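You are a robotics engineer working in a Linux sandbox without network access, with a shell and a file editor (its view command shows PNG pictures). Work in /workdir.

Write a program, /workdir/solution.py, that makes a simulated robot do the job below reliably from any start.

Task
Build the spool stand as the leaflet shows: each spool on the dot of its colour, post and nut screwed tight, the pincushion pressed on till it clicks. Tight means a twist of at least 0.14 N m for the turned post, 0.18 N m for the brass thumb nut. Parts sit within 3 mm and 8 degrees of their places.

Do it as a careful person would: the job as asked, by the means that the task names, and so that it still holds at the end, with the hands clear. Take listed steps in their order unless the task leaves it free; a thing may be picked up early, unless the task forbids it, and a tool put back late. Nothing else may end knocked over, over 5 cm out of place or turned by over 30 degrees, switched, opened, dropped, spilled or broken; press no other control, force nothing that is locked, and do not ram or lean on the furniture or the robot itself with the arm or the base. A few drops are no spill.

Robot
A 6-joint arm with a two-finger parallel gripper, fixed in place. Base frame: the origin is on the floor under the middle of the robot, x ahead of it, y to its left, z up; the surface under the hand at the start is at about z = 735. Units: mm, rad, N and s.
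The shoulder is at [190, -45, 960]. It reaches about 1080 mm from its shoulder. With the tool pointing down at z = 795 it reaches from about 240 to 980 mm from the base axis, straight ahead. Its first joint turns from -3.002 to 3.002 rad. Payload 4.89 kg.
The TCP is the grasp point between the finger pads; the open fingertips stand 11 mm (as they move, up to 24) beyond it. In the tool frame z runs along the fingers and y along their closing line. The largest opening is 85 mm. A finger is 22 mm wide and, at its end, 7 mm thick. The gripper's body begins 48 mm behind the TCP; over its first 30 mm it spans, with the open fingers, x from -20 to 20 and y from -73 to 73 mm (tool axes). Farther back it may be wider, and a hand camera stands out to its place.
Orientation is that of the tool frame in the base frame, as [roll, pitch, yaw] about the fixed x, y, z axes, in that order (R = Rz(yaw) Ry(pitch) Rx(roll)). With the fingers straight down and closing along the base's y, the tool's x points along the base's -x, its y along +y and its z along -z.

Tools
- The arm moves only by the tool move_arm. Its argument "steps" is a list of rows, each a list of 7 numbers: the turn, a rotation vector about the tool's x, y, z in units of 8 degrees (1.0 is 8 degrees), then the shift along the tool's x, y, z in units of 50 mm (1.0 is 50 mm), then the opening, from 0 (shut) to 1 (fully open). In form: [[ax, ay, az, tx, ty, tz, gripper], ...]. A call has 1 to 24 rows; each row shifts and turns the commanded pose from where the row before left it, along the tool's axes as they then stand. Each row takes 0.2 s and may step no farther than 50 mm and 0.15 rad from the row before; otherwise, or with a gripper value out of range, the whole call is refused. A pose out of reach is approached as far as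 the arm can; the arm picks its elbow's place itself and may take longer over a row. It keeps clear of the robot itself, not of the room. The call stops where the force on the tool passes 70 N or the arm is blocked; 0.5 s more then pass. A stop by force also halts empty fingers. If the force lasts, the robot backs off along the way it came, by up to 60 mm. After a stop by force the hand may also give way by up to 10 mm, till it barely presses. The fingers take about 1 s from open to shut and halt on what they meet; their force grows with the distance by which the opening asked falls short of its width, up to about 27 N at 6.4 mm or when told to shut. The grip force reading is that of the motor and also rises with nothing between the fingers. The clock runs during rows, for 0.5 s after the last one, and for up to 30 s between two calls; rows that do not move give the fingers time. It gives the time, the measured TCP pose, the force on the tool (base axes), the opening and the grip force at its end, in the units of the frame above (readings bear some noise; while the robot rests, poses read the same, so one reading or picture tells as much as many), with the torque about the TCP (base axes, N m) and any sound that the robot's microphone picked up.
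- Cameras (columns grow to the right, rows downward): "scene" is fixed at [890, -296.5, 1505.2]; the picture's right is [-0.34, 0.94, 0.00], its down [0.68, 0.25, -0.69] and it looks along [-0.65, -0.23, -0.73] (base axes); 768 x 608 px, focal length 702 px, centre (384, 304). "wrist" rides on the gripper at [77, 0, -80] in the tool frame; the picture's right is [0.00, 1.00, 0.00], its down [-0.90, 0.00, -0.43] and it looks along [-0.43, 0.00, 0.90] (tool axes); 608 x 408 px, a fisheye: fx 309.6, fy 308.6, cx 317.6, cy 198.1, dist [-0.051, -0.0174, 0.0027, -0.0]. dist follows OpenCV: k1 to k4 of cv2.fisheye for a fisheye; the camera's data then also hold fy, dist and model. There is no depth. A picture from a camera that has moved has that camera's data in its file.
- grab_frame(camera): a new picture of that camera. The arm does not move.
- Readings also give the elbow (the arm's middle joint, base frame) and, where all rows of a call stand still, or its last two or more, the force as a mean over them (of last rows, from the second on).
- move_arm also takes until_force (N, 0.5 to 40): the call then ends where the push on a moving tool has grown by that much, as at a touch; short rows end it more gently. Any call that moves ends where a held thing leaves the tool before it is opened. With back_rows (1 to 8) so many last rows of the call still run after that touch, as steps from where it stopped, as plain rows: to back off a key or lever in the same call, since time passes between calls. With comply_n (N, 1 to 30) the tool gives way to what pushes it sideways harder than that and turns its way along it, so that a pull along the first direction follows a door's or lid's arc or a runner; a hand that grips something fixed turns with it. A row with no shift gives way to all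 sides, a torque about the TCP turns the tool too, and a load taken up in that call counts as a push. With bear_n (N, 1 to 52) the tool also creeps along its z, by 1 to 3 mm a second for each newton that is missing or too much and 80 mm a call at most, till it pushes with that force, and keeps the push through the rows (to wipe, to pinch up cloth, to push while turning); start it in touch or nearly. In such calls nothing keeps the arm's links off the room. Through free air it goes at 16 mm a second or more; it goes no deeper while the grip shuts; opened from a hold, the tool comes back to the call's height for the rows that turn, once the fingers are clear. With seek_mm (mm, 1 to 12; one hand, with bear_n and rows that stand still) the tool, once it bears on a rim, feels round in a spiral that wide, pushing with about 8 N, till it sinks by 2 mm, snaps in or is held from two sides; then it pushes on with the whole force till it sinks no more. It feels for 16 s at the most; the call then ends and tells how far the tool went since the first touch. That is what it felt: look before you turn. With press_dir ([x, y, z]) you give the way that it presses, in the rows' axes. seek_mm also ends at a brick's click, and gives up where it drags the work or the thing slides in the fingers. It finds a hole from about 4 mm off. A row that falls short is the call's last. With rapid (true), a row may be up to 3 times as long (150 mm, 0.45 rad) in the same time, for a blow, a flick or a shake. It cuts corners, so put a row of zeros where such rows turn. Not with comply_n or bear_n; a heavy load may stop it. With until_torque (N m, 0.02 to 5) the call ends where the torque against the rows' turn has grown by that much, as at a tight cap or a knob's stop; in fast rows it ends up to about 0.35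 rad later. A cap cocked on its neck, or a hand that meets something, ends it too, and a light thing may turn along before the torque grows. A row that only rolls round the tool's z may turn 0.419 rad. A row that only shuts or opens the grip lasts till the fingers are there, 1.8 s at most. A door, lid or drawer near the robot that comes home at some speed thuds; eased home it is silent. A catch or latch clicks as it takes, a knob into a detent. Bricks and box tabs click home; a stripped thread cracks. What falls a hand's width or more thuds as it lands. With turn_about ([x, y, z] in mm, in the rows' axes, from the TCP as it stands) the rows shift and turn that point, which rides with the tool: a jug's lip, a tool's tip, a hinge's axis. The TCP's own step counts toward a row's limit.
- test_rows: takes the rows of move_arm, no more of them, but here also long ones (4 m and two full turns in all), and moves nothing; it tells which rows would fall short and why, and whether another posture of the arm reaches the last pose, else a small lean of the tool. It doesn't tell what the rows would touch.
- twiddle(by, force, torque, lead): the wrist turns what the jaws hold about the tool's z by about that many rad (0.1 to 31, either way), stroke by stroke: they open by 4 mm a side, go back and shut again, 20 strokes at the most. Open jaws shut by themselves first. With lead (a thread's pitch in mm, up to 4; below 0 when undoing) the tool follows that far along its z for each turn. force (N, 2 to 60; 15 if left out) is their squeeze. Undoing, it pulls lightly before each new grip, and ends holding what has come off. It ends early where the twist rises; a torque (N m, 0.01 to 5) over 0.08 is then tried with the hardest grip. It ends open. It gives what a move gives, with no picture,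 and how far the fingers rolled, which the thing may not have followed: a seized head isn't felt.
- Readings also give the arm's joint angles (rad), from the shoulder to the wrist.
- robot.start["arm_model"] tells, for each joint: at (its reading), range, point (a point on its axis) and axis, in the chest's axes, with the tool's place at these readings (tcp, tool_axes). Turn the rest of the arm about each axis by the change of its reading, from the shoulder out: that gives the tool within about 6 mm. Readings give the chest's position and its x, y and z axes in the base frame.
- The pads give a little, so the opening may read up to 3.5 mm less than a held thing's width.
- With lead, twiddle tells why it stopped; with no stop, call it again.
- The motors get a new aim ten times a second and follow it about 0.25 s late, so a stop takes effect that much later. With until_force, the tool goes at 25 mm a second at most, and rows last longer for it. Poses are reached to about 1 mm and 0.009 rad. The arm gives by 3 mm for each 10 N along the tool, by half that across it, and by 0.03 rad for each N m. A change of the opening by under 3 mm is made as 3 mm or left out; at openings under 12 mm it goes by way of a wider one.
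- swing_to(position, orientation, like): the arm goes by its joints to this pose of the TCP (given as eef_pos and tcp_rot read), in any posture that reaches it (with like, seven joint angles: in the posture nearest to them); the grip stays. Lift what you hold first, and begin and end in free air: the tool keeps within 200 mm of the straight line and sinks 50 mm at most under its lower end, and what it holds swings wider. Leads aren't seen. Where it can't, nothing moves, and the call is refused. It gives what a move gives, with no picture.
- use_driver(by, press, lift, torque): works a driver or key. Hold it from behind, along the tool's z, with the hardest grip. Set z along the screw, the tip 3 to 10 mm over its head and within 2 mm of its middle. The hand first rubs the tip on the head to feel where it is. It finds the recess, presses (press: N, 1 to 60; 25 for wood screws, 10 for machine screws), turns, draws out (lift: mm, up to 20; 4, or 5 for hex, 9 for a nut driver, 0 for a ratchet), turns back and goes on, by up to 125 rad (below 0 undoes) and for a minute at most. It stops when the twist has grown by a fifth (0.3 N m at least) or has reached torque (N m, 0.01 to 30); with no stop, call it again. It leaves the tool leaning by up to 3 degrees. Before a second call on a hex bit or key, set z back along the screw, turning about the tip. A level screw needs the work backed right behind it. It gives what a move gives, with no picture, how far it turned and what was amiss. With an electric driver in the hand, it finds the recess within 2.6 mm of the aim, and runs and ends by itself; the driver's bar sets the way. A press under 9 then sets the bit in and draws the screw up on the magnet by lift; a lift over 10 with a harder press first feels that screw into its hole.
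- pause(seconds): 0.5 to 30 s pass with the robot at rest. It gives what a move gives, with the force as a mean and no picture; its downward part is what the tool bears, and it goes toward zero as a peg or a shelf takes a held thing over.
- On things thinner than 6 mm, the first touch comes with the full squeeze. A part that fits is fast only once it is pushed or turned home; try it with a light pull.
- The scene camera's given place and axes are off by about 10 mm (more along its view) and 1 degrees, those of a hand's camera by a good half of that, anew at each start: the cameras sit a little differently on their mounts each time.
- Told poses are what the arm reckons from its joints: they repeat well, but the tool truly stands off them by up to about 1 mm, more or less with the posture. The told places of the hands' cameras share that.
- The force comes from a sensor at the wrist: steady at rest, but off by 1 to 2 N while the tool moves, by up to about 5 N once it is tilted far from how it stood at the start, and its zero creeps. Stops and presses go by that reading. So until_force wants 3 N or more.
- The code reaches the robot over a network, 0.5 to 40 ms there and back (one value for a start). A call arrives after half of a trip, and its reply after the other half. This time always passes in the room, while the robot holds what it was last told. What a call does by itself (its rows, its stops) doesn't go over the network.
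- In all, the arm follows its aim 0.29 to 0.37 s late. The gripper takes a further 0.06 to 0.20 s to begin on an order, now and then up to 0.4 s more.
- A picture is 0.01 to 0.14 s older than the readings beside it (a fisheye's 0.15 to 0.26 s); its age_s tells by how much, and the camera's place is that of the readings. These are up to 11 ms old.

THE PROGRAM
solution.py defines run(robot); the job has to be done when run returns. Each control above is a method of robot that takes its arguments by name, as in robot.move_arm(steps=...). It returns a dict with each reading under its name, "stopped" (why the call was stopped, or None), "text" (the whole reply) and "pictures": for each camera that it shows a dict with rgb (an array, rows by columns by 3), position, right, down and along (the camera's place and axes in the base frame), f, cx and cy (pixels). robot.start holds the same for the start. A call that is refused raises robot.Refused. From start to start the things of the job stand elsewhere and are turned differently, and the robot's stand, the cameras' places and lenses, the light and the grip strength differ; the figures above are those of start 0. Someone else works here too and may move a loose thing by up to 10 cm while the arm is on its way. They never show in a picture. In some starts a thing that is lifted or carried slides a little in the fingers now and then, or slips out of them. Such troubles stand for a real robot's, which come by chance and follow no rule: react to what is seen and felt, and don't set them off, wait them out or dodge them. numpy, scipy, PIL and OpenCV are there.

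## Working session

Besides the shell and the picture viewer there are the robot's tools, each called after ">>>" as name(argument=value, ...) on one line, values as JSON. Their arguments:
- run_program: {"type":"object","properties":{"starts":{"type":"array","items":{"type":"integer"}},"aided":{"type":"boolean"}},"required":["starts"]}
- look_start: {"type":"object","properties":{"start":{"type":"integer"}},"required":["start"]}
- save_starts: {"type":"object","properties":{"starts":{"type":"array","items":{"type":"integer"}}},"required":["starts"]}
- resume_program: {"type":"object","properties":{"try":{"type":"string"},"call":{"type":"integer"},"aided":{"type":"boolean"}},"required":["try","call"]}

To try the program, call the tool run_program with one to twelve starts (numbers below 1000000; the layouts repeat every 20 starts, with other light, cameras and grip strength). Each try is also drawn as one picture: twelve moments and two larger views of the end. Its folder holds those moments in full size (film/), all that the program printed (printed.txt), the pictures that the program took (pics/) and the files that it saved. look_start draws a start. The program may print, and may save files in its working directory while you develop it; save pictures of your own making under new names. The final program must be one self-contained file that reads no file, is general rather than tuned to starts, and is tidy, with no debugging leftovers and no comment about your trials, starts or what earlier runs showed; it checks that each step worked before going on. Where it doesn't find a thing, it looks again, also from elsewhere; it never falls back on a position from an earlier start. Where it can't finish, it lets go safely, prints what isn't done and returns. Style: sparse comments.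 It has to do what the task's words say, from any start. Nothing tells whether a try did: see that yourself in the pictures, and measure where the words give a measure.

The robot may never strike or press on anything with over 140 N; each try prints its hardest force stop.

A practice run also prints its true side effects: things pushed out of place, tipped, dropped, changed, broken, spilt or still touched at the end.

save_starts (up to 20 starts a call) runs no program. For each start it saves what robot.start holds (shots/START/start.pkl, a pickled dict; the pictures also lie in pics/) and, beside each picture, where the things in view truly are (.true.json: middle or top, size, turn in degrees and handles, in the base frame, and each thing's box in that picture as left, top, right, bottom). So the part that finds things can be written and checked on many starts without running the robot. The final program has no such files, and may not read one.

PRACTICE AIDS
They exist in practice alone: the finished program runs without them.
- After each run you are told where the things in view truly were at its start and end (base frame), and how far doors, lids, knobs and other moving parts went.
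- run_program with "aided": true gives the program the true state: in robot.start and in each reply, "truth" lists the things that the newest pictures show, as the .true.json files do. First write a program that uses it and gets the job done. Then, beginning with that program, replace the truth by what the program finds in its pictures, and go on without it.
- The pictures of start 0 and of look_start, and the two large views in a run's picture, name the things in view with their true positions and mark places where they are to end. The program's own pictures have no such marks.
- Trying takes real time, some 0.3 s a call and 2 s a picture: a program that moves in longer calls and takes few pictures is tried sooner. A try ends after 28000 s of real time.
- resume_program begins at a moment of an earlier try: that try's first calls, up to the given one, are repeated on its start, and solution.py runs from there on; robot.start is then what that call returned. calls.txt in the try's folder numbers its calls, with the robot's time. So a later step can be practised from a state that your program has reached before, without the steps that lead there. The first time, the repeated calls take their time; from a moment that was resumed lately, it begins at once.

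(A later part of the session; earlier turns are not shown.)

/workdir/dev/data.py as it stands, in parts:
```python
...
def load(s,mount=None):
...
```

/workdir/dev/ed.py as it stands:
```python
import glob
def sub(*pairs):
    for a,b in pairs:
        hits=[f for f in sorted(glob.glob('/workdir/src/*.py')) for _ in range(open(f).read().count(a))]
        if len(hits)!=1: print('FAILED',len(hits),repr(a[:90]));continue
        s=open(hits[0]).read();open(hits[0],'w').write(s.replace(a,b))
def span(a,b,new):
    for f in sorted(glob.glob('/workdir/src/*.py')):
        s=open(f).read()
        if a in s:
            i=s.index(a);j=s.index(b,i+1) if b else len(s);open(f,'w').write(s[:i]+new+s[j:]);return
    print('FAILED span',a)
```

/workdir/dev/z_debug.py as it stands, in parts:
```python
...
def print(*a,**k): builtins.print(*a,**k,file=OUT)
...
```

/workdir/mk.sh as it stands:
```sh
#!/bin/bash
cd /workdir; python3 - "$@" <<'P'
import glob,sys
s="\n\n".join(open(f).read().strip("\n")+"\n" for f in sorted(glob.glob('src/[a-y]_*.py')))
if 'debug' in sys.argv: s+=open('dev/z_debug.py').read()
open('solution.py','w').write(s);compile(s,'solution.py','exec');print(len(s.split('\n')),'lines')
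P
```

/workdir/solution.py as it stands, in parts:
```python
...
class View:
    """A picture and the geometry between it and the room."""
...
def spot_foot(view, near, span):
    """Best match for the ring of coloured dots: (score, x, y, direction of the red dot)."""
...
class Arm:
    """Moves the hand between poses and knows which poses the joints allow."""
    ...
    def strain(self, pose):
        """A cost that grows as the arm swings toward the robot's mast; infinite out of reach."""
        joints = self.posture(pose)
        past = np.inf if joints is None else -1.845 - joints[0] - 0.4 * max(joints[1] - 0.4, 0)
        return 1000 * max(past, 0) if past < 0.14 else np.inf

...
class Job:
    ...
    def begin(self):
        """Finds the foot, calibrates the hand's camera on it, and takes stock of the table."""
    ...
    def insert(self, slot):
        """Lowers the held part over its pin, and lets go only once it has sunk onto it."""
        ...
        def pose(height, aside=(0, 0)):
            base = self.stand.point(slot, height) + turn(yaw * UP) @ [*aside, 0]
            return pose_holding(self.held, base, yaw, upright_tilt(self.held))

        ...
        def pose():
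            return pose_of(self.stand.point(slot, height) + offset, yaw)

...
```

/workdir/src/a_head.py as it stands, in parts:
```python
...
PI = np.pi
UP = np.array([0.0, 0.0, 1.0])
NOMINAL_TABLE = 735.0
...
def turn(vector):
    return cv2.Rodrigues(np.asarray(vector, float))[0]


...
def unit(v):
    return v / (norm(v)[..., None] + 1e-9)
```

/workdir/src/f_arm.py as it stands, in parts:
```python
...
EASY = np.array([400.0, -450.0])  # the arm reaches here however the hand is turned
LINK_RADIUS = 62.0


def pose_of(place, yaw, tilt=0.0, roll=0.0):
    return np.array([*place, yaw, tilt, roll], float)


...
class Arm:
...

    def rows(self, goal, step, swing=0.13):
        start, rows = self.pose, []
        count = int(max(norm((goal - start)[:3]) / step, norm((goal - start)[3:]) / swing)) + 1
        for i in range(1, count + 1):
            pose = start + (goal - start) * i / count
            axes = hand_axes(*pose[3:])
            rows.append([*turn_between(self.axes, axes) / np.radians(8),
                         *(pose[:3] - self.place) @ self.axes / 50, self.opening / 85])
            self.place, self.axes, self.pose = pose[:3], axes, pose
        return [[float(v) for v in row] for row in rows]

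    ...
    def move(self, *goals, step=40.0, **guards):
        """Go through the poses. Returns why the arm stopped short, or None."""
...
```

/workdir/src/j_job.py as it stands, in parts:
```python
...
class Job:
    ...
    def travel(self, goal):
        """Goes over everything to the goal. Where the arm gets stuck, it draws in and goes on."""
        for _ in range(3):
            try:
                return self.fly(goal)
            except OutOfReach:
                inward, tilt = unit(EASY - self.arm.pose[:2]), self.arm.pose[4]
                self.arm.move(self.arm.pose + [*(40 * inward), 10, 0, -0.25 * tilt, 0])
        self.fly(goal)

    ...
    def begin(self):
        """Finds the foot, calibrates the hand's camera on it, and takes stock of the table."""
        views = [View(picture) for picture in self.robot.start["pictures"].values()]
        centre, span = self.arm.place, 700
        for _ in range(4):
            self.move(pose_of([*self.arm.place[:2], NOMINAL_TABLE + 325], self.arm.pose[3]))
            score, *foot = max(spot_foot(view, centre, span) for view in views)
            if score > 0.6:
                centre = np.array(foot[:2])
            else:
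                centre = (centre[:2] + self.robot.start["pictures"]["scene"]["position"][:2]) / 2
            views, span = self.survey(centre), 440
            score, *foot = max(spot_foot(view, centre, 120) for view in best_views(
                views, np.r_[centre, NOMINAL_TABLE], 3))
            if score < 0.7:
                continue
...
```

View /workdir/runs/038_start100/film.png

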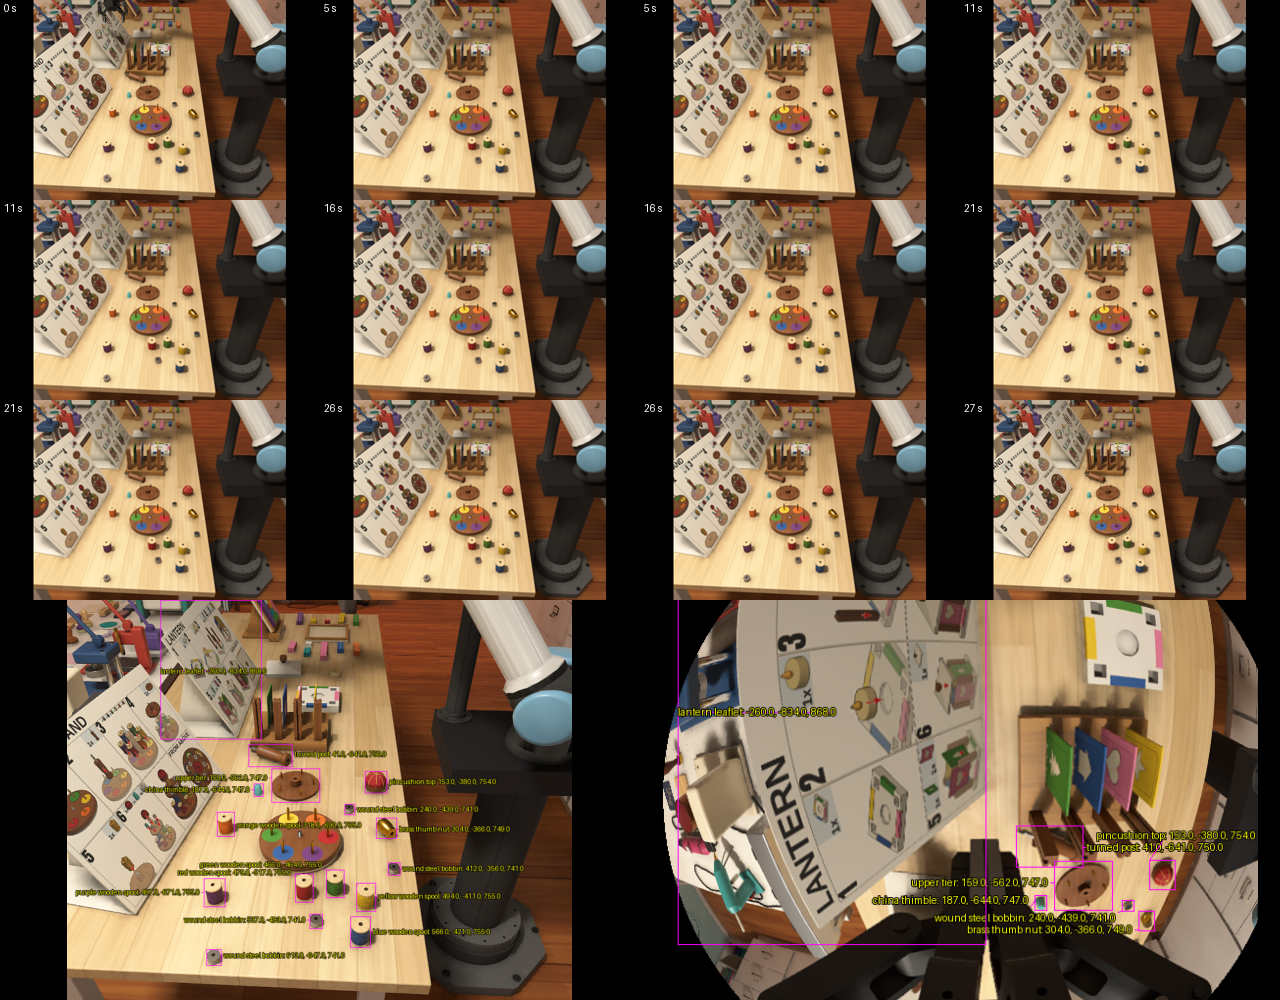

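```bash
cd /workdir; python3 - <<'P'
import pickle,numpy as np,sys
sys.path.insert(0,'.')
import solution as S
for n in (100,0):
    st=pickle.load(open(f'shots/{n}/start.pkl','rb'))
    print(n,{k:st[k] for k in ('eef_pos','tcp_rot','joint angles','chest position','chest axes')})
    print(st['arm_model']['at'],st['arm_model']['range'])
    class R: start=st
    a=S.Arm(R); print(a.pose)
    vs=[S.View(p) for p in st['pictures'].values()]
    print([S.spot_foot(v,a.place,700) for v in vs])
P
```

```text
100 {'eef_pos': [-164.2, -758.5, 957.7], 'tcp_rot': [-3.14, 0.0, 3.14], 'joint angles': [-2.028, 0.761, 0.0, 0.984, 1.747, 1.569, -2.026], 'chest position': [-0.0, 0.0, 960.0], 'chest axes': [[1.0, 0.0, 0.0], [0.0, 1.0, 0.0], [0.0, 0.0, 1.0]]}
[-2.0286, 0.76114, 0.0, 0.98454, 1.74707, 1.5694, -2.0272] [[-2.96706, 2.96706], [-1.65806, 1.95477], [0.0, 0.0], [0.03491, 2.86234], [-1.15192, 4.76475], [-2.96706, 2.96706], [-3.05433, 3.05433]]
[-1.64200000e+02 -7.58500000e+02  9.57700000e+02 -1.59265359e-03
  0.00000000e+00 -1.59265359e-03]
[(0.8815396428108215, np.float64(351.8), np.float64(-534.5), np.float64(1.5707963267948966)), (0.7796330451965332, np.float64(347.8), np.float64(-534.5), np.float64(1.5707963267948966))]
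0 {'eef_pos': [16.6, -530.3, 1041.0], 'tcp_rot': [3.138, -0.009, -3.138], 'joint angles': [-1.902, 0.087, 0.0, 1.744, 1.829, 1.581, -1.906], 'chest position': [0.1, 0.1, 960.2], 'chest axes': [[1.0, 0.0, 0.0], [0.0, 1.0, 0.0], [0.0, 0.0, 1.0]]}
[-1.90223, 0.08639, 0.0, 1.74323, 1.82928, 1.58057, -1.9059] [[-2.96706, 2.96706], [-1.65806, 1.95477], [0.0, 0.0], [0.03491, 2.86234], [-1.15192, 4.76475], [-2.96706, 2.96706], [-3.05433, 3.05433]]
[ 1.66000000e+01 -5.30300000e+02  1.04100000e+03  3.56032000e-03
  9.00005808e-03  3.59250809e-03]
[(0.8734135031700134, np.float64(340.6), np.float64(-526.3), np.float64(1.5707963267948966)), (0.8449487686157227, np.float64(360.6), np.float64(-526.3), np.float64(1.5707963267948966))]
```

```bash
cd /workdir; cp solution.py dev/solution_038.py; cat >> solution.py <<'P'


def run(robot):
    job = Job(robot)
    drive = job.arm.drive
    def loud(rows, **o):
        before = job.arm.pose.round(2)
        drive(rows, **o)
        print(len(rows), before, job.arm.reading["text"][:700].replace("\n", " | "))
    job.arm.drive = loud
    try:
        job.begin()
    except Trouble as t:
        print(t)
P
for n in $(ls shots | sort -n); do python3 - $n <<'P'
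import pickle,sys
st=pickle.load(open(f'/workdir/shots/{sys.argv[1]}/start.pkl','rb'));print(sys.argv[1],st['eef_pos'],st['tcp_rot'],st['joint angles'])
P
done
```

```text
0 [16.6, -530.3, 1041.0] [3.138, -0.009, -3.138] [-1.902, 0.087, 0.0, 1.744, 1.829, 1.581, -1.906]
1 [389.5, -417.2, 1007.5] [3.141, 0.0, -3.14] [-1.157, 0.108, 0.0, 1.81, 1.918, 1.571, -1.159]
2 [431.2, -187.7, 1059.0] [3.142, 0.0, 3.141] [-0.796, -0.216, 0.0, 1.977, 1.761, 1.573, -0.796]
3 [-87.5, -770.9, 1027.7] [3.141, 0.0, 3.142] [-1.932, 0.724, 0.0, 0.867, 1.592, 1.571, -1.932]
4 [231.9, -475.5, 1070.9] [3.142, 0.0, 3.142] [-1.492, 0.005, 0.0, 1.751, 1.758, 1.571, -1.492]
5 [431.6, -388.8, 1008.8] [-3.14, 0.0, -3.14] [-1.059, 0.12, 0.0, 1.791, 1.913, 1.571, -1.061]
6 [410.2, -235.8, 995.0] [3.14, 0.002, -3.141] [-0.916, -0.154, 0.0, 2.096, 1.944, 1.569, -0.916]
7 [369.0, -278.7, 1029.2] [3.141, 0.0, 3.141] [-1.061, -0.197, 0.0, 2.04, 1.843, 1.571, -1.061]
8 [316.7, -383.2, 1023.1] [3.142, 0.002, 3.142] [-1.276, -0.077, 0.0, 1.955, 1.88, 1.569, -1.276]
9 [172.9, -573.0, 1003.2] [3.14, 0.0, 3.141] [-1.607, 0.234, 0.0, 1.67, 1.902, 1.571, -1.607]
10 [445.7, -440.1, 1086.5] [-3.142, 0.0, 3.141] [-1.082, 0.192, 0.0, 1.503, 1.695, 1.571, -1.082]
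11 [219.6, -452.9, 1077.2] [-3.142, 0.002, -3.142] [-1.517, -0.059, 0.0, 1.798, 1.738, 1.569, -1.517]
12 [458.9, -371.8, 1086.9] [3.141, 0.0, 3.141] [-0.998, 0.094, 0.0, 1.614, 1.71, 1.571, -0.998]
13 [459.6, -385.6, 1082.8] [3.141, 0.002, -3.14] [-1.012, 0.12, 0.0, 1.597, 1.717, 1.569, -1.012]
14 [449.3, -319.4, 1058.7] [-3.14, -0.002, -3.14] [-0.955, 0.005, 0.0, 1.782, 1.789, 1.573, -0.956]
15 [153.2, -562.8, 1030.5] [-3.14, 0.0, -3.141] [-1.644, 0.182, 0.0, 1.663, 1.845, 1.571, -1.644]
16 [478.0, -163.7, 1049.9] [-3.142, 0.0, 3.141] [-0.677, -0.126, 0.0, 1.927, 1.801, 1.571, -0.677]
17 [483.2, -403.0, 977.6] [-3.141, 0.0, -3.141] [-0.993, 0.255, 0.0, 1.712, 1.967, 1.571, -0.993]
18 [481.4, -314.6, 1000.5] [3.142, 0.0, -3.141] [-0.899, 0.099, 0.0, 1.838, 1.937, 1.571, -0.899]
19 [182.2, -405.1, 994.4] [3.142, -0.002, -3.14] [-1.599, -0.15, 0.0, 2.096, 1.946, 1.573, -1.6]
100 [-164.2, -758.5, 957.7] [-3.14, 0.0, 3.14] [-2.028, 0.761, 0.0, 0.984, 1.747, 1.569, -2.026]
```

>>> run_program(starts=[100], aided=true)

```text
start 100: the program ran to its end; ended at 9 s after 8 calls; force stops 0; side effects: none; picture: runs/040_start100/film.png
truly, at the start (base frame, mm): red wooden spool middle [479.0, -517.0, 755.0], turned 24.0 degrees; orange wooden spool middle [318.0, -690.0, 755.0], turned 39.0 degrees; yellow wooden spool middle [494.0, -411.0, 755.0], turned 90.0 degrees; green wooden spool middle [466.0, -464.0, 755.0], turned 6.0 degrees; blue wooden spool middle [566.0, -421.0, 755.0], turned 162.0 degrees; purple wooden spool middle [497.0, -671.0, 755.0], turned 86.0 degrees; upper tier middle [159.0, -562.0, 747.0], turned -177.0 degrees; wound steel bobbin middle [613.0, -647.0, 741.0], turned 156.0 degrees; wound steel bobbin middle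 [412.0, -356.0, 741.0], turned -22.0 degrees; wound steel bobbin middle [240.0, -439.0, 741.0], turned -104.0 degrees; wound steel bobbin middle [537.0, -493.0, 741.0], turned 101.0 degrees; china thimble middle [187.0, -644.0, 747.0], turned 92.0 degrees; turned post middle [41.0, -641.0, 750.0], turned -29.0 degrees; brass thumb nut middle [304.0, -366.0, 749.0], turned 32.0 degrees; pincushion top middle [153.0, -380.0, 754.0], turned -91.0 degrees; lantern leaflet middle [-260.0, -834.0, 868.0], turned 180.0 degrees
truly, at the end (base frame, mm): red wooden spool middle [479.0, -517.0, 755.0], turned 24.0 degrees; orange wooden spool middle [318.0, -690.0, 755.0], turned 39.0 degrees; yellow wooden spool middle [494.0, -411.0, 755.0], turned 90.0 degrees; green wooden spool middle [466.0, -464.0, 755.0], turned 6.0 degrees; blue wooden spool middle [566.0, -421.0, 755.0], turned 162.0 degrees; purple wooden spool middle [497.0, -671.0, 755.0], turned 86.0 degrees; upper tier middle [159.0, -562.0, 747.0], turned -177.0 degrees; wound steel bobbin middle [613.0, -647.0, 741.0], turned 156.0 degrees; wound steel bobbin middle [412.0, -356.0, 741.0], turned -22.0 degrees; wound steel bobbin middle [240.0, -439.0, 741.0], turned -104.0 degrees; wound steel bobbin middle [537.0, -493.0, 741.0], turned 101.0 degrees; china thimble middle [187.0, -644.0, 747.0], turned 92.0 degrees; turned post middle [41.0, -641.0, 750.0], turned -29.0 degrees; brass thumb nut middle [304.0, -366.0, 749.0], turned 32.0 degrees; pincushion top middle [153.0, -380.0, 754.0], turned -91.0 degrees; lantern leaflet middle [-260.0, -834.0, 868.0], turned 180.0 degrees
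 -0.009, 3.084] | force: [0.4, -0.4, -0.4] | torque: [0.08, 0.04, -0.01] | gripper_width: 0.0 | grasp_force: 32.8 | joint angles: [-2.021, 0.696, 0.0, 0.836, 1.539, 1.578, -1.963] | elbow: [-51.8, -248.9, 1286.0] | out of reach, approached as far as the arm can: row 1 (row 1: the arm would meet the robot's body; short by 21.0 mm and 0.0 rad) | joints allow a turn about the tool's z of: [4.887, -1.047] | chest position: [-0.0, 0.0, 960.0] | chest axes: [[1.0, 0.0, 0.0], [0.0, 1.0, 0.0], [0.0, 0.0, 1.0]]
12 [ 9.22500e+01 -4.68520e+02  1.03478e+03 -1.57000e+00  2.50000e-01
  0.00000e+00] time_s: 7.4 | eef_pos: [-153.8, -747.2, 1059.0] | tcp_rot: [-3.14, -0.009, 3.084] | force: [0.1, -0.4, -0.3] | torque: [0.07, 0.02, -0.01] | gripper_width: 0.0 | grasp_force: 32.6 | joint angles: [-2.021, 0.696, 0.0, 0.836, 1.539, 1.578, -1.963] | elbow: [-51.8, -248.9, 1286.0] | out of reach, approached as far as the arm can: row 1 (row 1: the arm would meet the robot's body; short by 31.0 mm and 0.122 rad) | joints allow a turn about the tool's z of: [4.887, -1.047] | chest position: [-0.0, 0.0, 960.0] | chest axes: [[1.0, 0.0, 0.0], [0.0, 1.0, 0.0], [0.0, 0.0, 1.0]]
2 [-1.1855e+02 -7.2829e+02  1.0690e+03 -6.0000e-02  1.0000e-02 -0.0000e+00] time_s: 8.2 | eef_pos: [-153.8, -747.3, 1059.0] | tcp_rot: [-3.14, -0.009, 3.084] | force: [0.2, -0.6, -0.6] | torque: [0.08, 0.01, -0.01] | gripper_width: 0.0 | grasp_force: 33.2 | joint angles: [-2.021, 0.696, 0.0, 0.836, 1.539, 1.578, -1.963] | elbow: [-51.8, -248.9, 1286.0] | out of reach, approached as far as the arm can: row 1 (row 1: the arm would meet the robot's body; short by 21.0 mm and 0.0 rad) | joints allow a turn about the tool's z of: [4.887, -1.047] | chest position: [-0.0, 0.0, 960.0] | chest axes: [[1.0, 0.0, 0.0], [0.0, 1.0, 0.0],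 [0.0, 0.0, 1.0]]
12 [ 9.22500e+01 -4.68520e+02  1.03478e+03 -1.57000e+00  2.50000e-01
  0.00000e+00] time_s: 9.1 | eef_pos: [-153.8, -747.3, 1059.0] | tcp_rot: [-3.14, -0.009, 3.084] | force: [0.3, -0.3, -0.4] | torque: [0.06, 0.03, -0.01] | gripper_width: 0.0 | grasp_force: 33.2 | joint angles: [-2.021, 0.696, 0.0, 0.836, 1.539, 1.578, -1.963] | elbow: [-51.8, -248.9, 1286.0] | out of reach, approached as far as the arm can: row 1 (row 1: the arm would meet the robot's body; short by 31.0 mm and 0.122 rad) | joints allow a turn about the tool's z of: [4.887, -1.047] | chest position: [-0.0, 0.0, 960.0] | chest axes: [[1.0, 0.0, 0.0], [0.0, 1.0, 0.0], [0.0, 0.0, 1.0]]
the arm did not reach
```

>>> save_starts(starts=[200,201,202,203,204,205,206,207,208,209,210,211,212,213,214,215,216,217,218,219])

```text
shots/200: start.pkl, pics/000_scene.true.json, pics/000_wrist.true.json
shots/201: start.pkl, pics/000_scene.true.json, pics/000_wrist.true.json
shots/202: start.pkl, pics/000_scene.true.json, pics/000_wrist.true.json
shots/203: start.pkl, pics/000_scene.true.json, pics/000_wrist.true.json
shots/204: start.pkl, pics/000_scene.true.json, pics/000_wrist.true.json
shots/205: start.pkl, pics/000_scene.true.json, pics/000_wrist.true.json
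shots/206: start.pkl, pics/000_scene.true.json, pics/000_wrist.true.json
shots/207: start.pkl, pics/000_scene.true.json, pics/000_wrist.true.json
shots/208: start.pkl, pics/000_scene.true.json, pics/000_wrist.true.json
shots/209: start.pkl, pics/000_scene.true.json, pics/000_wrist.true.json
shots/210: start.pkl, pics/000_scene.true.json, pics/000_wrist.true.json
shots/211: start.pkl, pics/000_scene.true.json, pics/000_wrist.true.json
shots/212: start.pkl, pics/000_scene.true.json, pics/000_wrist.true.json
shots/213: start.pkl, pics/000_scene.true.json, pics/000_wrist.true.json
shots/214: start.pkl, pics/000_scene.true.json, pics/000_wrist.true.json
shots/215: start.pkl, pics/000_scene.true.json, pics/000_wrist.true.json
shots/216: start.pkl, pics/000_scene.true.json, pics/000_wrist.true.json
shots/217: start.pkl, pics/000_scene.true.json, pics/000_wrist.true.json
shots/218: start.pkl, pics/000_scene.true.json, pics/000_wrist.true.json
shots/219: start.pkl, pics/000_scene.true.json, pics/000_wrist.true.json
```

>>> save_starts(starts=[220,221,222,223,224,225,226,227,228,229,230,231,232,233,234,235,236,237,238,239])

```text
shots/220: start.pkl, pics/000_scene.true.json, pics/000_wrist.true.json
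shots/221: start.pkl, pics/000_scene.true.json, pics/000_wrist.true.json
shots/222: start.pkl, pics/000_scene.true.json, pics/000_wrist.true.json
shots/223: start.pkl, pics/000_scene.true.json, pics/000_wrist.true.json
shots/224: start.pkl, pics/000_scene.true.json, pics/000_wrist.true.json
shots/225: start.pkl, pics/000_scene.true.json, pics/000_wrist.true.json
shots/226: start.pkl, pics/000_scene.true.json, pics/000_wrist.true.json
shots/227: start.pkl, pics/000_scene.true.json, pics/000_wrist.true.json
shots/228: start.pkl, pics/000_scene.true.json, pics/000_wrist.true.json
shots/229: start.pkl, pics/000_scene.true.json, pics/000_wrist.true.json
shots/230: start.pkl, pics/000_scene.true.json, pics/000_wrist.true.json
shots/231: start.pkl, pics/000_scene.true.json, pics/000_wrist.true.json
shots/232: start.pkl, pics/000_scene.true.json, pics/000_wrist.true.json
shots/233: start.pkl, pics/000_scene.true.json, pics/000_wrist.true.json
shots/234: start.pkl, pics/000_scene.true.json, pics/000_wrist.true.json
shots/235: start.pkl, pics/000_scene.true.json, pics/000_wrist.true.json
shots/236: start.pkl, pics/000_scene.true.json, pics/000_wrist.true.json
shots/237: start.pkl, pics/000_scene.true.json, pics/000_wrist.true.json
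shots/238: start.pkl, pics/000_scene.true.json, pics/000_wrist.true.json
shots/239: start.pkl, pics/000_scene.true.json, pics/000_wrist.true.json
```

>>> save_starts(starts=[240,241,242,243,244,245,246,247,248,249,250,251,252,253,254,255,256,257,258,259])

```text
shots/240: start.pkl, pics/000_scene.true.json, pics/000_wrist.true.json
shots/241: start.pkl, pics/000_scene.true.json, pics/000_wrist.true.json
shots/242: start.pkl, pics/000_scene.true.json, pics/000_wrist.true.json
shots/243: start.pkl, pics/000_scene.true.json, pics/000_wrist.true.json
shots/244: start.pkl, pics/000_scene.true.json, pics/000_wrist.true.json
shots/245: start.pkl, pics/000_scene.true.json, pics/000_wrist.true.json
shots/246: start.pkl, pics/000_scene.true.json, pics/000_wrist.true.json
shots/247: start.pkl, pics/000_scene.true.json, pics/000_wrist.true.json
shots/248: start.pkl, pics/000_scene.true.json, pics/000_wrist.true.json
shots/249: start.pkl, pics/000_scene.true.json, pics/000_wrist.true.json
shots/250: start.pkl, pics/000_scene.true.json, pics/000_wrist.true.json
shots/251: start.pkl, pics/000_scene.true.json, pics/000_wrist.true.json
shots/252: start.pkl, pics/000_scene.true.json, pics/000_wrist.true.json
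shots/253: start.pkl, pics/000_scene.true.json, pics/000_wrist.true.json
shots/254: start.pkl, pics/000_scene.true.json, pics/000_wrist.true.json
shots/255: start.pkl, pics/000_scene.true.json, pics/000_wrist.true.json
shots/256: start.pkl, pics/000_scene.true.json, pics/000_wrist.true.json
shots/257: start.pkl, pics/000_scene.true.json, pics/000_wrist.true.json
shots/258: start.pkl, pics/000_scene.true.json, pics/000_wrist.true.json
shots/259: start.pkl, pics/000_scene.true.json, pics/000_wrist.true.json
```

>>> save_starts(starts=[260,261,262,263,264,265,266,267,268,269,270,271,272,273,274,275,276,277,278,279])

```text
shots/260: start.pkl, pics/000_scene.true.json, pics/000_wrist.true.json
shots/261: start.pkl, pics/000_scene.true.json, pics/000_wrist.true.json
shots/262: start.pkl, pics/000_scene.true.json, pics/000_wrist.true.json
shots/263: start.pkl, pics/000_scene.true.json, pics/000_wrist.true.json
shots/264: start.pkl, pics/000_scene.true.json, pics/000_wrist.true.json
shots/265: start.pkl, pics/000_scene.true.json, pics/000_wrist.true.json
shots/266: start.pkl, pics/000_scene.true.json, pics/000_wrist.true.json
shots/267: start.pkl, pics/000_scene.true.json, pics/000_wrist.true.json
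shots/268: start.pkl, pics/000_scene.true.json, pics/000_wrist.true.json
shots/269: start.pkl, pics/000_scene.true.json, pics/000_wrist.true.json
shots/270: start.pkl, pics/000_scene.true.json, pics/000_wrist.true.json
shots/271: start.pkl, pics/000_scene.true.json, pics/000_wrist.true.json
shots/272: start.pkl, pics/000_scene.true.json, pics/000_wrist.true.json
shots/273: start.pkl, pics/000_scene.true.json, pics/000_wrist.true.json
shots/274: start.pkl, pics/000_scene.true.json, pics/000_wrist.true.json
shots/275: start.pkl, pics/000_scene.true.json, pics/000_wrist.true.json
shots/276: start.pkl, pics/000_scene.true.json, pics/000_wrist.true.json
shots/277: start.pkl, pics/000_scene.true.json, pics/000_wrist.true.json
shots/278: start.pkl, pics/000_scene.true.json, pics/000_wrist.true.json
shots/279: start.pkl, pics/000_scene.true.json, pics/000_wrist.true.json
```

>>> save_starts(starts=[280,281,282,283,284,285,286,287,288,289,290,291,292,293,294,295,296,297,298,299])

```text
shots/280: start.pkl, pics/000_scene.true.json, pics/000_wrist.true.json
shots/281: start.pkl, pics/000_scene.true.json, pics/000_wrist.true.json
shots/282: start.pkl, pics/000_scene.true.json, pics/000_wrist.true.json
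shots/283: start.pkl, pics/000_scene.true.json, pics/000_wrist.true.json
shots/284: start.pkl, pics/000_scene.true.json, pics/000_wrist.true.json
shots/285: start.pkl, pics/000_scene.true.json, pics/000_wrist.true.json
shots/286: start.pkl, pics/000_scene.true.json, pics/000_wrist.true.json
shots/287: start.pkl, pics/000_scene.true.json, pics/000_wrist.true.json
shots/288: start.pkl, pics/000_scene.true.json, pics/000_wrist.true.json
shots/289: start.pkl, pics/000_scene.true.json, pics/000_wrist.true.json
shots/290: start.pkl, pics/000_scene.true.json, pics/000_wrist.true.json
shots/291: start.pkl, pics/000_scene.true.json, pics/000_wrist.true.json
shots/292: start.pkl, pics/000_scene.true.json, pics/000_wrist.true.json
shots/293: start.pkl, pics/000_scene.true.json, pics/000_wrist.true.json
shots/294: start.pkl, pics/000_scene.true.json, pics/000_wrist.true.json
shots/295: start.pkl, pics/000_scene.true.json, pics/000_wrist.true.json
shots/296: start.pkl, pics/000_scene.true.json, pics/000_wrist.true.json
shots/297: start.pkl, pics/000_scene.true.json, pics/000_wrist.true.json
shots/298: start.pkl, pics/000_scene.true.json, pics/000_wrist.true.json
shots/299: start.pkl, pics/000_scene.true.json, pics/000_wrist.true.json
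```

```bash
cd /workdir; ./mk.sh; python3 - <<'P'
import pickle,numpy as np,sys,json
sys.path.insert(0,'.')
import solution as S
rows=[]
for n in list(range(20))+[100]+list(range(200,300)):
    st=pickle.load(open(f'shots/{n}/start.pkl','rb'))
    class R: start=st
    a=S.Arm(R)
    vs=[S.View(p) for p in st['pictures'].values()]
    f=[S.spot_foot(v,a.place,700) for v in vs]
    rows.append((st['joint angles'][0],n,st['eef_pos'],round(a.pose[3],2),round(a.pose[4],2),st['joint angles'][1],a.strain(a.pose),[np.round(x,2)[:3].tolist() for x in f],np.round(st['pictures']['scene']['position']).tolist()))
rows.sort()
for r in rows[:26]+rows[-8:]: print(*r)
P=np.array([r[2] for r in rows]);print(P.min(0),P.max(0))
print(sorted((max(x[0] for x in r[7]),r[1]) for r in rows)[:8])
print(sorted((r[2][2],r[1]) for r in rows)[:8])
print(set((r[3],r[4]) for r in rows))
for k in range(20):
    print(k,[ (r[1],[round(v) for v in max(r[7])[1:]]) for r in rows if r[1]%20==k])
P
```

```text
1841 lines
-2.061 223 [-189.6, -752.5, 1047.2] -0.0 0.0 0.749 76.72001746341567 [[0.89, 286.4, -504.5], [0.57, -153.6, -528.5]] [651.0, -8.0, 1582.0]
-2.028 100 [-164.2, -758.5, 957.7] -0.0 0.0 0.761 39.42231639278196 [[0.88, 351.8, -534.5], [0.78, 347.8, -534.5]] [1023.0, -458.0, 1379.0]
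-2.007 215 [-7.1, -460.8, 994.7] 0.0 0.0 -0.04 inf [[0.88, 324.9, -580.8], [0.86, 292.9, -588.8]] [890.0, -15.0, 1858.0]
-1.997 222 [-139.2, -763.3, 1003.3] -0.0 0.0 0.738 16.13732849670771 [[0.89, 308.8, -555.3], [0.59, 296.8, -535.3]] [771.0, -126.0, 1564.0]
-1.988 269 [-40.9, -559.1, 1034.2] 0.0 0.0 0.175 inf [[0.87, 507.1, -591.1], [0.85, 495.1, -587.1]] [929.0, -144.0, 1510.0]
-1.976 209 [-33.9, -559.4, 1052.8] -0.0 0.0 0.162 130.450080248804 [[0.86, 466.1, -623.4], [0.85, 506.1, -587.4]] [1199.0, 199.0, 1515.0]
-1.97 211 [-118.1, -766.6, 993.5] 0.0 0.0 0.737 0 [[0.88, 449.9, -646.6], [0.76, 449.9, -626.6]] [831.0, -158.0, 1546.0]
-1.941 282 [-95.2, -770.3, 977.2] 0.0 0.0 0.738 0 [[0.86, 268.8, -566.3], [0.56, -159.2, -570.3]] [843.0, -172.0, 1520.0]
-1.932 3 [-87.5, -770.9, 1027.7] 0.0 0.0 0.724 0 [[0.88, 288.5, -498.9], [0.58, -179.5, -534.9]] [1053.0, 249.0, 1511.0]
-1.93 218 [2.3, -532.7, 1006.4] 0.0 0.0 0.119 86.00986461637206 [[0.87, 282.3, -580.7], [0.87, 286.3, -576.7]] [1035.0, -70.0, 1738.0]
-1.927 295 [-84.6, -771.3, 1066.4] 0.0 0.0 0.726 0 [[0.89, 303.4, -567.3], [0.88, 299.4, -579.3]] [791.0, -328.0, 1557.0]
-1.923 261 [39.8, -443.4, 1082.2] -0.0 -0.0 -0.154 78.80028872470146 [[0.88, 463.8, -575.4], [0.87, 447.8, -583.4]] [876.0, -150.0, 1510.0]
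-1.915 214 [11.5, -533.2, 1051.1] -0.0 0.0 0.086 69.43307752895956 [[0.87, 451.5, -497.2], [0.87, 431.5, -489.2]] [992.0, -10.0, 1897.0]
-1.909 286 [5.6, -559.3, 1081.1] -0.0 0.0 0.136 63.707230461731655 [[0.88, 385.6, -499.3], [0.88, 397.6, -487.3]] [926.0, -26.0, 1405.0]
-1.902 0 [16.6, -530.3, 1041.0] 0.0 0.01 0.087 57.77660006948393 [[0.87, 340.6, -526.3], [0.84, 360.6, -526.3]] [890.0, -296.0, 1505.0]
-1.888 247 [59.3, -431.0, 982.3] 0.0 0.0 -0.115 43.21884306146728 [[0.85, 387.3, -487.0], [0.85, 403.3, -479.0]] [1014.0, -97.0, 1374.0]
-1.883 287 [41.4, -492.6, 1054.2] 0.0 0.0 -0.017 38.73761171936496 [[0.89, 389.4, -476.6], [0.84, 393.4, -488.6]] [982.0, -154.0, 1451.0]
-1.869 278 [2.4, -644.6, 1052.0] -0.0 -0.0 0.353 23.675761907422157 [[0.89, 290.4, -580.6], [0.89, 298.4, -584.6]] [739.0, -307.0, 1602.0]
-1.866 293 [15.7, -608.6, 1058.2] -0.0 0.0 0.26 19.868100852873827 [[0.89, 411.7, -532.6], [0.83, 423.7, -528.6]] [1031.0, 61.0, 1680.0]
-1.845 236 [43.9, -551.8, 1010.6] -0.0 0.0 0.152 0.5100000000000104 [[0.89, 463.9, -467.8], [0.86, 451.9, -487.8]] [1118.0, -150.0, 1431.0]
-1.843 263 [71.6, -459.2, 1020.8] 0.0 0.0 -0.079 0 [[0.9, 295.6, -467.2], [0.88, 299.6, -475.2]] [852.0, 73.0, 1788.0]
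-1.84 297 [71.6, -461.7, 1035.9] -0.0 0.0 -0.084 0 [[0.89, 351.6, -601.7], [0.88, 351.6, -589.7]] [829.0, -398.0, 1592.0]
-1.831 274 [57.6, -530.8, 1085.6] 0.0 0.0 0.061 0 [[0.86, 469.6, -478.8], [0.87, 453.6, -490.8]] [903.0, 45.0, 1448.0]
-1.82 207 [52.9, -570.5, 1057.7] -0.0 0.0 0.168 0 [[0.88, 400.9, -494.5], [0.85, 396.9, -482.5]] [717.0, -52.0, 1609.0]
-1.815 289 [90.5, -431.8, 1070.2] -0.0 0.0 -0.176 0 [[0.87, 486.5, -571.8], [0.85, 486.5, -587.8]] [1301.0, 8.0, 1593.0]
-1.805 246 [88.0, -460.6, 1029.5] 0.0 0.0 -0.08 0 [[0.89, 424.0, -472.6], [0.86, 384.0, -488.6]] [1012.0, -149.0, 1380.0]
-0.627 245 [512.0, -161.6, 1009.3] 0.0 0.0 -0.017 0 [[0.88, 448.0, -585.6], [0.87, 448.0, -593.6]] [913.0, -14.0, 1367.0]
-0.579 231 [578.0, -178.6, 1011.4] 0.0 0.0 0.143 0 [[0.89, 462.0, -626.6], [0.85, 458.0, -630.6]] [878.0, -180.0, 1608.0]
-0.56 213 [466.5, -96.7, 979.2] -0.0 0.0 -0.147 0 [[0.89, 398.5, -508.7], [0.84, 406.5, -500.7]] [1070.0, -384.0, 1399.0]
-0.552 201 [472.9, -96.4, 1055.6] 0.0 0.0 -0.192 0 [[0.87, 436.9, -600.4], [0.85, 452.9, -560.4]] [789.0, -76.0, 1603.0]
-0.541 249 [596.3, -165.6, 1032.7] 0.0 0.0 0.159 0 [[0.87, 492.3, -573.6], [0.87, 500.3, -593.6]] [-74.0, -294.0, 1595.0]
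-0.449 233 [543.5, -83.9, 983.1] 0.0 0.0 0.033 0 [[0.85, 407.5, -527.9], [0.53, 399.5, -523.9]] [1051.0, -137.0, 1347.0]
-0.358 252 [624.0, -68.2, 1028.0] 0.0 0.0 0.178 0 [[0.86, 444.0, -540.2], [0.59, 456.0, -552.2]] [-116.0, -361.0, 1598.0]
-0.213 275 [638.2, 11.8, 1067.6] -0.0 0.0 0.182 0 [[0.88, 278.2, -600.2], [0.41, 582.2, -508.2]] [1189.0, 191.0, 1744.0]
[-189.6 -771.3  957.7] [ 638.2   11.8 1087.2]
[(0.84, 8), (0.85, 18), (0.85, 202), (0.85, 233), (0.85, 247), (0.86, 209), (0.86, 219), (0.86, 225)]
[(957.7, 100), (977.2, 282), (977.6, 17), (979.2, 213), (981.9, 228), (982.3, 226), (982.3, 247), (982.5, 243)]
{(np.float64(0.0), np.float64(0.01)), (np.float64(-0.0), np.float64(0.0))}
0 [(100, [352, -534]), (0, [341, -526]), (220, [339, -528]), (200, [349, -544]), (280, [356, -539]), (260, [348, -531]), (240, [353, -527])]
1 [(261, [464, -575]), (241, [446, -591]), (281, [450, -585]), (221, [452, -587]), (1, [458, -581]), (201, [437, -600])]
2 [(222, [309, -555]), (282, [269, -566]), (242, [301, -530]), (262, [289, -549]), (202, [293, -520]), (2, [323, -520])]
3 [(223, [286, -504]), (3, [288, -499]), (263, [296, -467]), (203, [298, -492]), (243, [297, -488]), (283, [324, -472])]
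4 [(204, [400, -493]), (4, [384, -488]), (264, [397, -479]), (244, [398, -474]), (224, [421, -479]), (284, [401, -493])]
5 [(285, [440, -583]), (225, [453, -595]), (5, [432, -573]), (205, [442, -598]), (265, [454, -586]), (245, [448, -586])]
6 [(286, [398, -487]), (246, [424, -473]), (206, [417, -484]), (226, [400, -478]), (266, [404, -479]), (6, [394, -492])]
7 [(247, [403, -479]), (287, [389, -477]), (207, [401, -494]), (267, [397, -478]), (7, [381, -491]), (227, [402, -487])]
8 [(208, [444, -585]), (248, [488, -587]), (8, [457, -591]), (268, [449, -581]), (288, [443, -585]), (228, [444, -594])]
9 [(269, [507, -591]), (209, [466, -623]), (289, [486, -572]), (9, [489, -593]), (229, [506, -576]), (249, [500, -594])]
10 [(270, [344, -488]), (250, [348, -483]), (10, [350, -492]), (210, [350, -476]), (290, [352, -480]), (230, [356, -481])]
11 [(211, [450, -647]), (291, [437, -623]), (271, [473, -625]), (11, [440, -657]), (251, [443, -636]), (231, [462, -627])]
12 [(292, [467, -559]), (232, [441, -539]), (272, [446, -535]), (12, [443, -540]), (212, [447, -540]), (252, [444, -540])]
13 [(293, [412, -533]), (13, [408, -526]), (253, [406, -499]), (273, [393, -538]), (213, [398, -509]), (233, [408, -528])]
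14 [(214, [452, -497]), (274, [454, -491]), (254, [458, -475]), (234, [437, -468]), (14, [453, -487]), (294, [453, -480])]
15 [(215, [325, -581]), (295, [303, -567]), (15, [301, -587]), (255, [297, -602]), (235, [306, -580]), (275, [278, -600])]
16 [(236, [464, -468]), (216, [444, -481]), (276, [456, -487]), (256, [432, -491]), (16, [434, -476]), (296, [444, -479])]
17 [(297, [352, -602]), (277, [343, -586]), (217, [340, -584]), (237, [350, -581]), (257, [350, -595]), (17, [335, -579])]
18 [(218, [286, -577]), (278, [298, -585]), (258, [296, -584]), (238, [304, -577]), (298, [302, -581]), (18, [301, -603])]
19 [(299, [354, -528]), (19, [330, -545]), (219, [328, -531]), (259, [349, -531]), (279, [366, -538]), (239, [380, -531])]
```

```bash
cd /workdir/dev; cat > e12.py <<'E'
from ed import *
sub(("""    def rows(self, goal, step, swing=0.13):
""",'''    def swung(self, limit):
        """Poses that swing the arm about its shoulder toward where it moves freely."""
        joint, pivot = self.reading["joint angles"][0], self.pivots[0]
        swing = np.clip(np.clip(joint, *FREE_SWING) - joint, -limit, limit)
        return [pose_of(pivot + turn(angle * UP) @ (self.place - pivot), *self.pose[3:])
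                for angle in np.linspace(0, swing, 7)[1:]]

    def rows(self, goal, step, swing=0.13):
'''),
("LINK_RADIUS = 62.0\n","FREE_SWING = -1.7, -1.1  # first joint angles at which the arm is well clear of the robot\nLINK_RADIUS = 62.0\n"),
("""                inward, tilt = unit(EASY - self.arm.pose[:2]), self.arm.pose[4]
                self.arm.move(self.arm.pose + [*(40 * inward), 10, 0, -0.25 * tilt, 0])
""","""                pose = self.arm.swung(0.04)[-1]
                self.arm.move(pose + [*(30 * unit(EASY - pose[:2])), 10, 0, -0.25 * pose[4], 0])
"""),
("""        for _ in range(4):
            self.move(pose_of([*self.arm.place[:2], NOMINAL_TABLE + 325], self.arm.pose[3]))
""","""        for _ in range(4):
            self.arm.move(*(pose_of([*pose[:2], NOMINAL_TABLE + 325], pose[3])
                            for pose in self.arm.swung(PI)))
"""),
)
E
python3 e12.py; cd ..; ./mk.sh; cat dev/z_debug.py; cat dev/s2.sh; cat dev/lg.py; ls runs/038_start110
```

```text
1850 lines


# ---- DEBUG
import pickle,time,traceback
np.set_printoptions(precision=1,suppress=True,linewidth=200)
LOG=[];JOB=[None]
import builtins,io
OUT=io.StringIO()
def print(*a,**k): builtins.print(*a,**k,file=OUT)
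def _t(): return f"[{JOB[0].arm.reading['time_s']:.0f}s p{len(LOG)}]"
def _wrap(cls,name,after):
    f=getattr(cls,name)
    def g(self,*a,**k):
        pre=copy.deepcopy((getattr(self,'centre',None),getattr(self,'red',None),getattr(self,'twist',None))) if cls is Stand else getattr(self,'held',None)
        r=f(self,*a,**k);after(self,pre,r,*a,**k);return r
    setattr(cls,name,g)
def _b(b): return None if b is None else (b.shape.name,b.base.copy(),b.axis.copy())
def _look(j,pre,v):
    LOG.append(dict(pic={k:x for k,x in PIC[0].items()},hand=v.hand,w=v.opening,mount=j.mount,tint=j.tint,held=_b(j.held),truth=TRUTH[0],
      stand=j.stand and (j.stand.centre.copy(),j.stand.red,j.stand.twist,[s.height for s in j.stand.slots]),loose=j.room and [_b(b) for b in j.room.loose],t=j.arm.reading['time_s']))
_wrap(Job,'look',_look)
PIC=[None];TRUTH=[None];SC=[]
_locate=locate
def locate(*a,**k):
    r=_locate(*a,**k);SC.append(r);del SC[:-8];return r
def _true(b):
    c=[(norm(np.array(t['centre'])-b.middle),t) for t in TRUTH[0] or [] if b.shape.name.split()[-1] in t['name'] and 'leaflet' not in t['name']]
    if not c: return ''
    t=min(c,key=lambda x:x[0])[1];return f" err{b.middle-t['centre']} tilt{t['tilt']}"
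_wrap(Job,'confirm',lambda j,p,r,b:print(_t(),' confirm',b.shape.name,'%.2f'%max([s[0] for s in SC if s[1] is r]+[0]),r.middle,'lean %.1f'%np.arccos(r.axis[2]),'d',r.middle-b.middle,_true(r)))
_wrap(Job,'take',lambda j,p,r,s:print(_t(),'TAKE',s.name,'w',j.arm.width,'%.2f'%SC[-1][0],'held',j.held.base,'tilt %.2f'%upright_tilt(j.held),'pose',j.arm.pose[3:]))
def _tr(j,pre,r,v):
    b=pre.carried(*v.hand);n,s,s2,f=SC[-4:];s=max(s,s2,key=lambda q:q[0]);d=lambda q:(q.middle-b.middle)@v.hand[1]
    print(_t(),'  track near %.2f'%n[0],'free %.2f'%f[0],d(f[1]),'%.0fdeg'%np.degrees(norm(f[1].axis-b.axis)),'slid %.2f'%s[0],'%.1f'%d(s[1])[2],'CHANGED' if j.held is not pre else '',_true(r))
_wrap(Job,'track',_tr)
_wrap(Stand,'sight',lambda s,p,r,*a:print(_t(),'  stand',r,'%.2f'%EM[0],s.centre,'d',s.centre-p[0],'red %.1f tw %.1f'%(np.degrees(s.red),np.degrees(s.twist))))
_wrap(Job,'engaged',lambda j,p,r,s:print(_t(),' depth %.1f of %.1f'%(j.depth(s),s.tip-s.rest),'F',j.arm.reading['force'],'off',(j.held.carried(j.arm.place,j.arm.axes).base-j.stand.point(s,s.rest))@turn(j.arm.pose[3]*UP)))
_wrap(Job,'seen_at',lambda j,p,r,s,v:print(_t(),' seen',r is not None,'%.2f'%SC[-1][0],SC[-1][1].base-j.stand.body(s).base,_true(j.stand.body(s))))
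_wrap(Job,'twist',lambda j,p,r:print('%.2f'%r,end=' '))
_wrap(Job,'tighten',lambda j,p,r,*a:print(_t(),'TIGHT %.2f'%r))
_wrap(Job,'press',lambda j,p,r,*a:print(_t(),'PRESS',r,j.arm.clicked))
_wrap(Job,'set_down',lambda j,p,r,*a:print(_t(),'SET DOWN',j.room.loose[-1].middle,j.room.loose[-1].axis))
_wrap(Room,'take_stock',lambda r,p,_,*a:print(_t(),'STOCK',' '.join(f"{b.shape.name[:3]}{'' if b in r.sure else '?'}{'_' if b.lying else ''}({b.middle[0]:.0f},{b.middle[1]:.0f})" for b in r.loose)))
PF=[0];EM=[0];_em=edge_match
def edge_match(*a):
    r=_em(*a)
    if np.ndim(r)==0: EM[0]=r
    return r
_wrap(Job,'measure_twist',lambda j,p,r:print(_t(),'TWIST %.1f'%np.degrees(j.stand.twist),[t['yaw']%72-36 for t in TRUTH[0] or [] if 'upper tier' in t['name']]))
def _mv(j,p,r,*g,**k):
    if r and k.get('step')!=1: print(_t(),'  TOUCH',j.arm.place-g[-1][:3],j.arm.reading['force'],j.arm.pose[3:])
_wrap(Job,'move',_mv)
class Spy:
    def __init__(s,r): s.r=r;s.start=r.start;s.Refused=r.Refused
    def __getattr__(s,n):
        def f(**k):
            o=getattr(s.r,n)(**k)
            if n=='grab_frame': PIC[0]=o['pictures']['wrist'];TRUTH[0]=o.get('truth')
            else:
                h=[l for l in o['text'].split('\n') if 'heard' in l]
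                if h: print(_t(),'   ',h,o['force']);PF[0]=o['force']
                if n=='twiddle': print(_t(),'twiddle',o['fingers rolled'],o['stopped'],o['eef_pos'])
                elif o['stopped'] and 'by as much as was ask' not in o['stopped']: print(_t(),'   stop:',o['stopped'],o['eef_pos'])
                if 'out of reach' in o['text']: print(_t(),'REACH',o['text'].partition('as far as the arm can')[2].partition('\n')[0][:110],o['joint angles'],JOB[0].arm.pose)
            return o
        return f
_init=Job.__init__
def _i(s,r): JOB[0]=s;_init(s,r)
Job.__init__=_i
_run=run
def run(robot):
    t0=time.process_time()
    try: _run(Spy(robot))
    except Exception: print(traceback.format_exc())
    finally:
        print('cpu %.0f'%(time.process_time()-t0));open('debug.txt','w').write(OUT.getvalue());builtins.print(*OUT.getvalue().split('\n')[-3:]);pickle.dump(LOG,open('log.pkl','wb'))
#!/bin/bash
/workdir/dev/sum.sh "$@" | cut -c1-165 | grep -v -E "STOCK|TWIST|snap|PRESS|TAKE (post|nut)|SET DOWN|twiddle|tilt -?0.(29|30|31) pose|depth (3\.[0-9]|4\.[0-9]) of 3.8|^cpu" | sed -E 's/^[-0-9. ]+(\[.*TIGHT)/\1/; s/; the commanded pose.*//'
from data import *
SH={s.name:s for s in GRIPS}
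def B(t): return t and Body(SH[t[0]],t[1],t[2])
def getlog(run):
    return pickle.load(open(glob.glob(f'/workdir/runs/{run}*/log.pkl')[0],'rb'))
def view(L,i):
    e=L[i];k=L[-1];v=View(e['pic'],k['mount']);v.pic=e['pic'];v.mask_hand(e['hand'],e['w'],3);v.balance(k['tint']);return v
def stand(L,i):
    c,r,t,h=L[i]['stand'];s=Stand(np.r_[c,r]);s.twist=t
    for sl,x in zip(s.slots,h): sl.height=x
    return s
def over(L,i,bs,c=None,size=260,k=2.5,bare=False):
    v=view(L,i);c=v.pixel(bs[0].middle if c is None else c).astype(int);o=c-size//2
    im=cv2.resize(cv2.getRectSubPix(v.pic['rgb'][:,:,::-1].copy(),(size,size),(float(o[0]+size/2-.5),float(o[1]+size/2-.5))),None,fx=k,fy=k,interpolation=cv2.INTER_CUBIC)
    for n,b in enumerate([] if bare else bs):
        P,_=b.outline(v.place,3)
        for q in bs:
            if q is not b: P=P[~q.hides(P,v.place)]
        for p in (v.pixel(P)-o+.5)*k-.5: cv2.circle(im,(int(round(p[0])),int(round(p[1]))),1,(0,255,0) if n==0 else (255,255,0),-1)
    cv2.putText(im,str(i+1),(4,20),0,.7,(255,255,255),2);return im
def show(L,ps,cols=3,**kw):
    ims=[]
    for p in ps:
        i=p-1;j=min(i+1,len(L)-1);h=B(L[i]['held'] or L[j]['held'])
        bs=([h.carried(*L[i]['hand'])] if h else [])+stand(L,j).bodies()[::-1]
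        ims.append(over(L,i,bs,**kw))
    mont(ims,'/workdir/dev/a.png',cols)
calls.txt
film.png
printed.txt
solution.py
```

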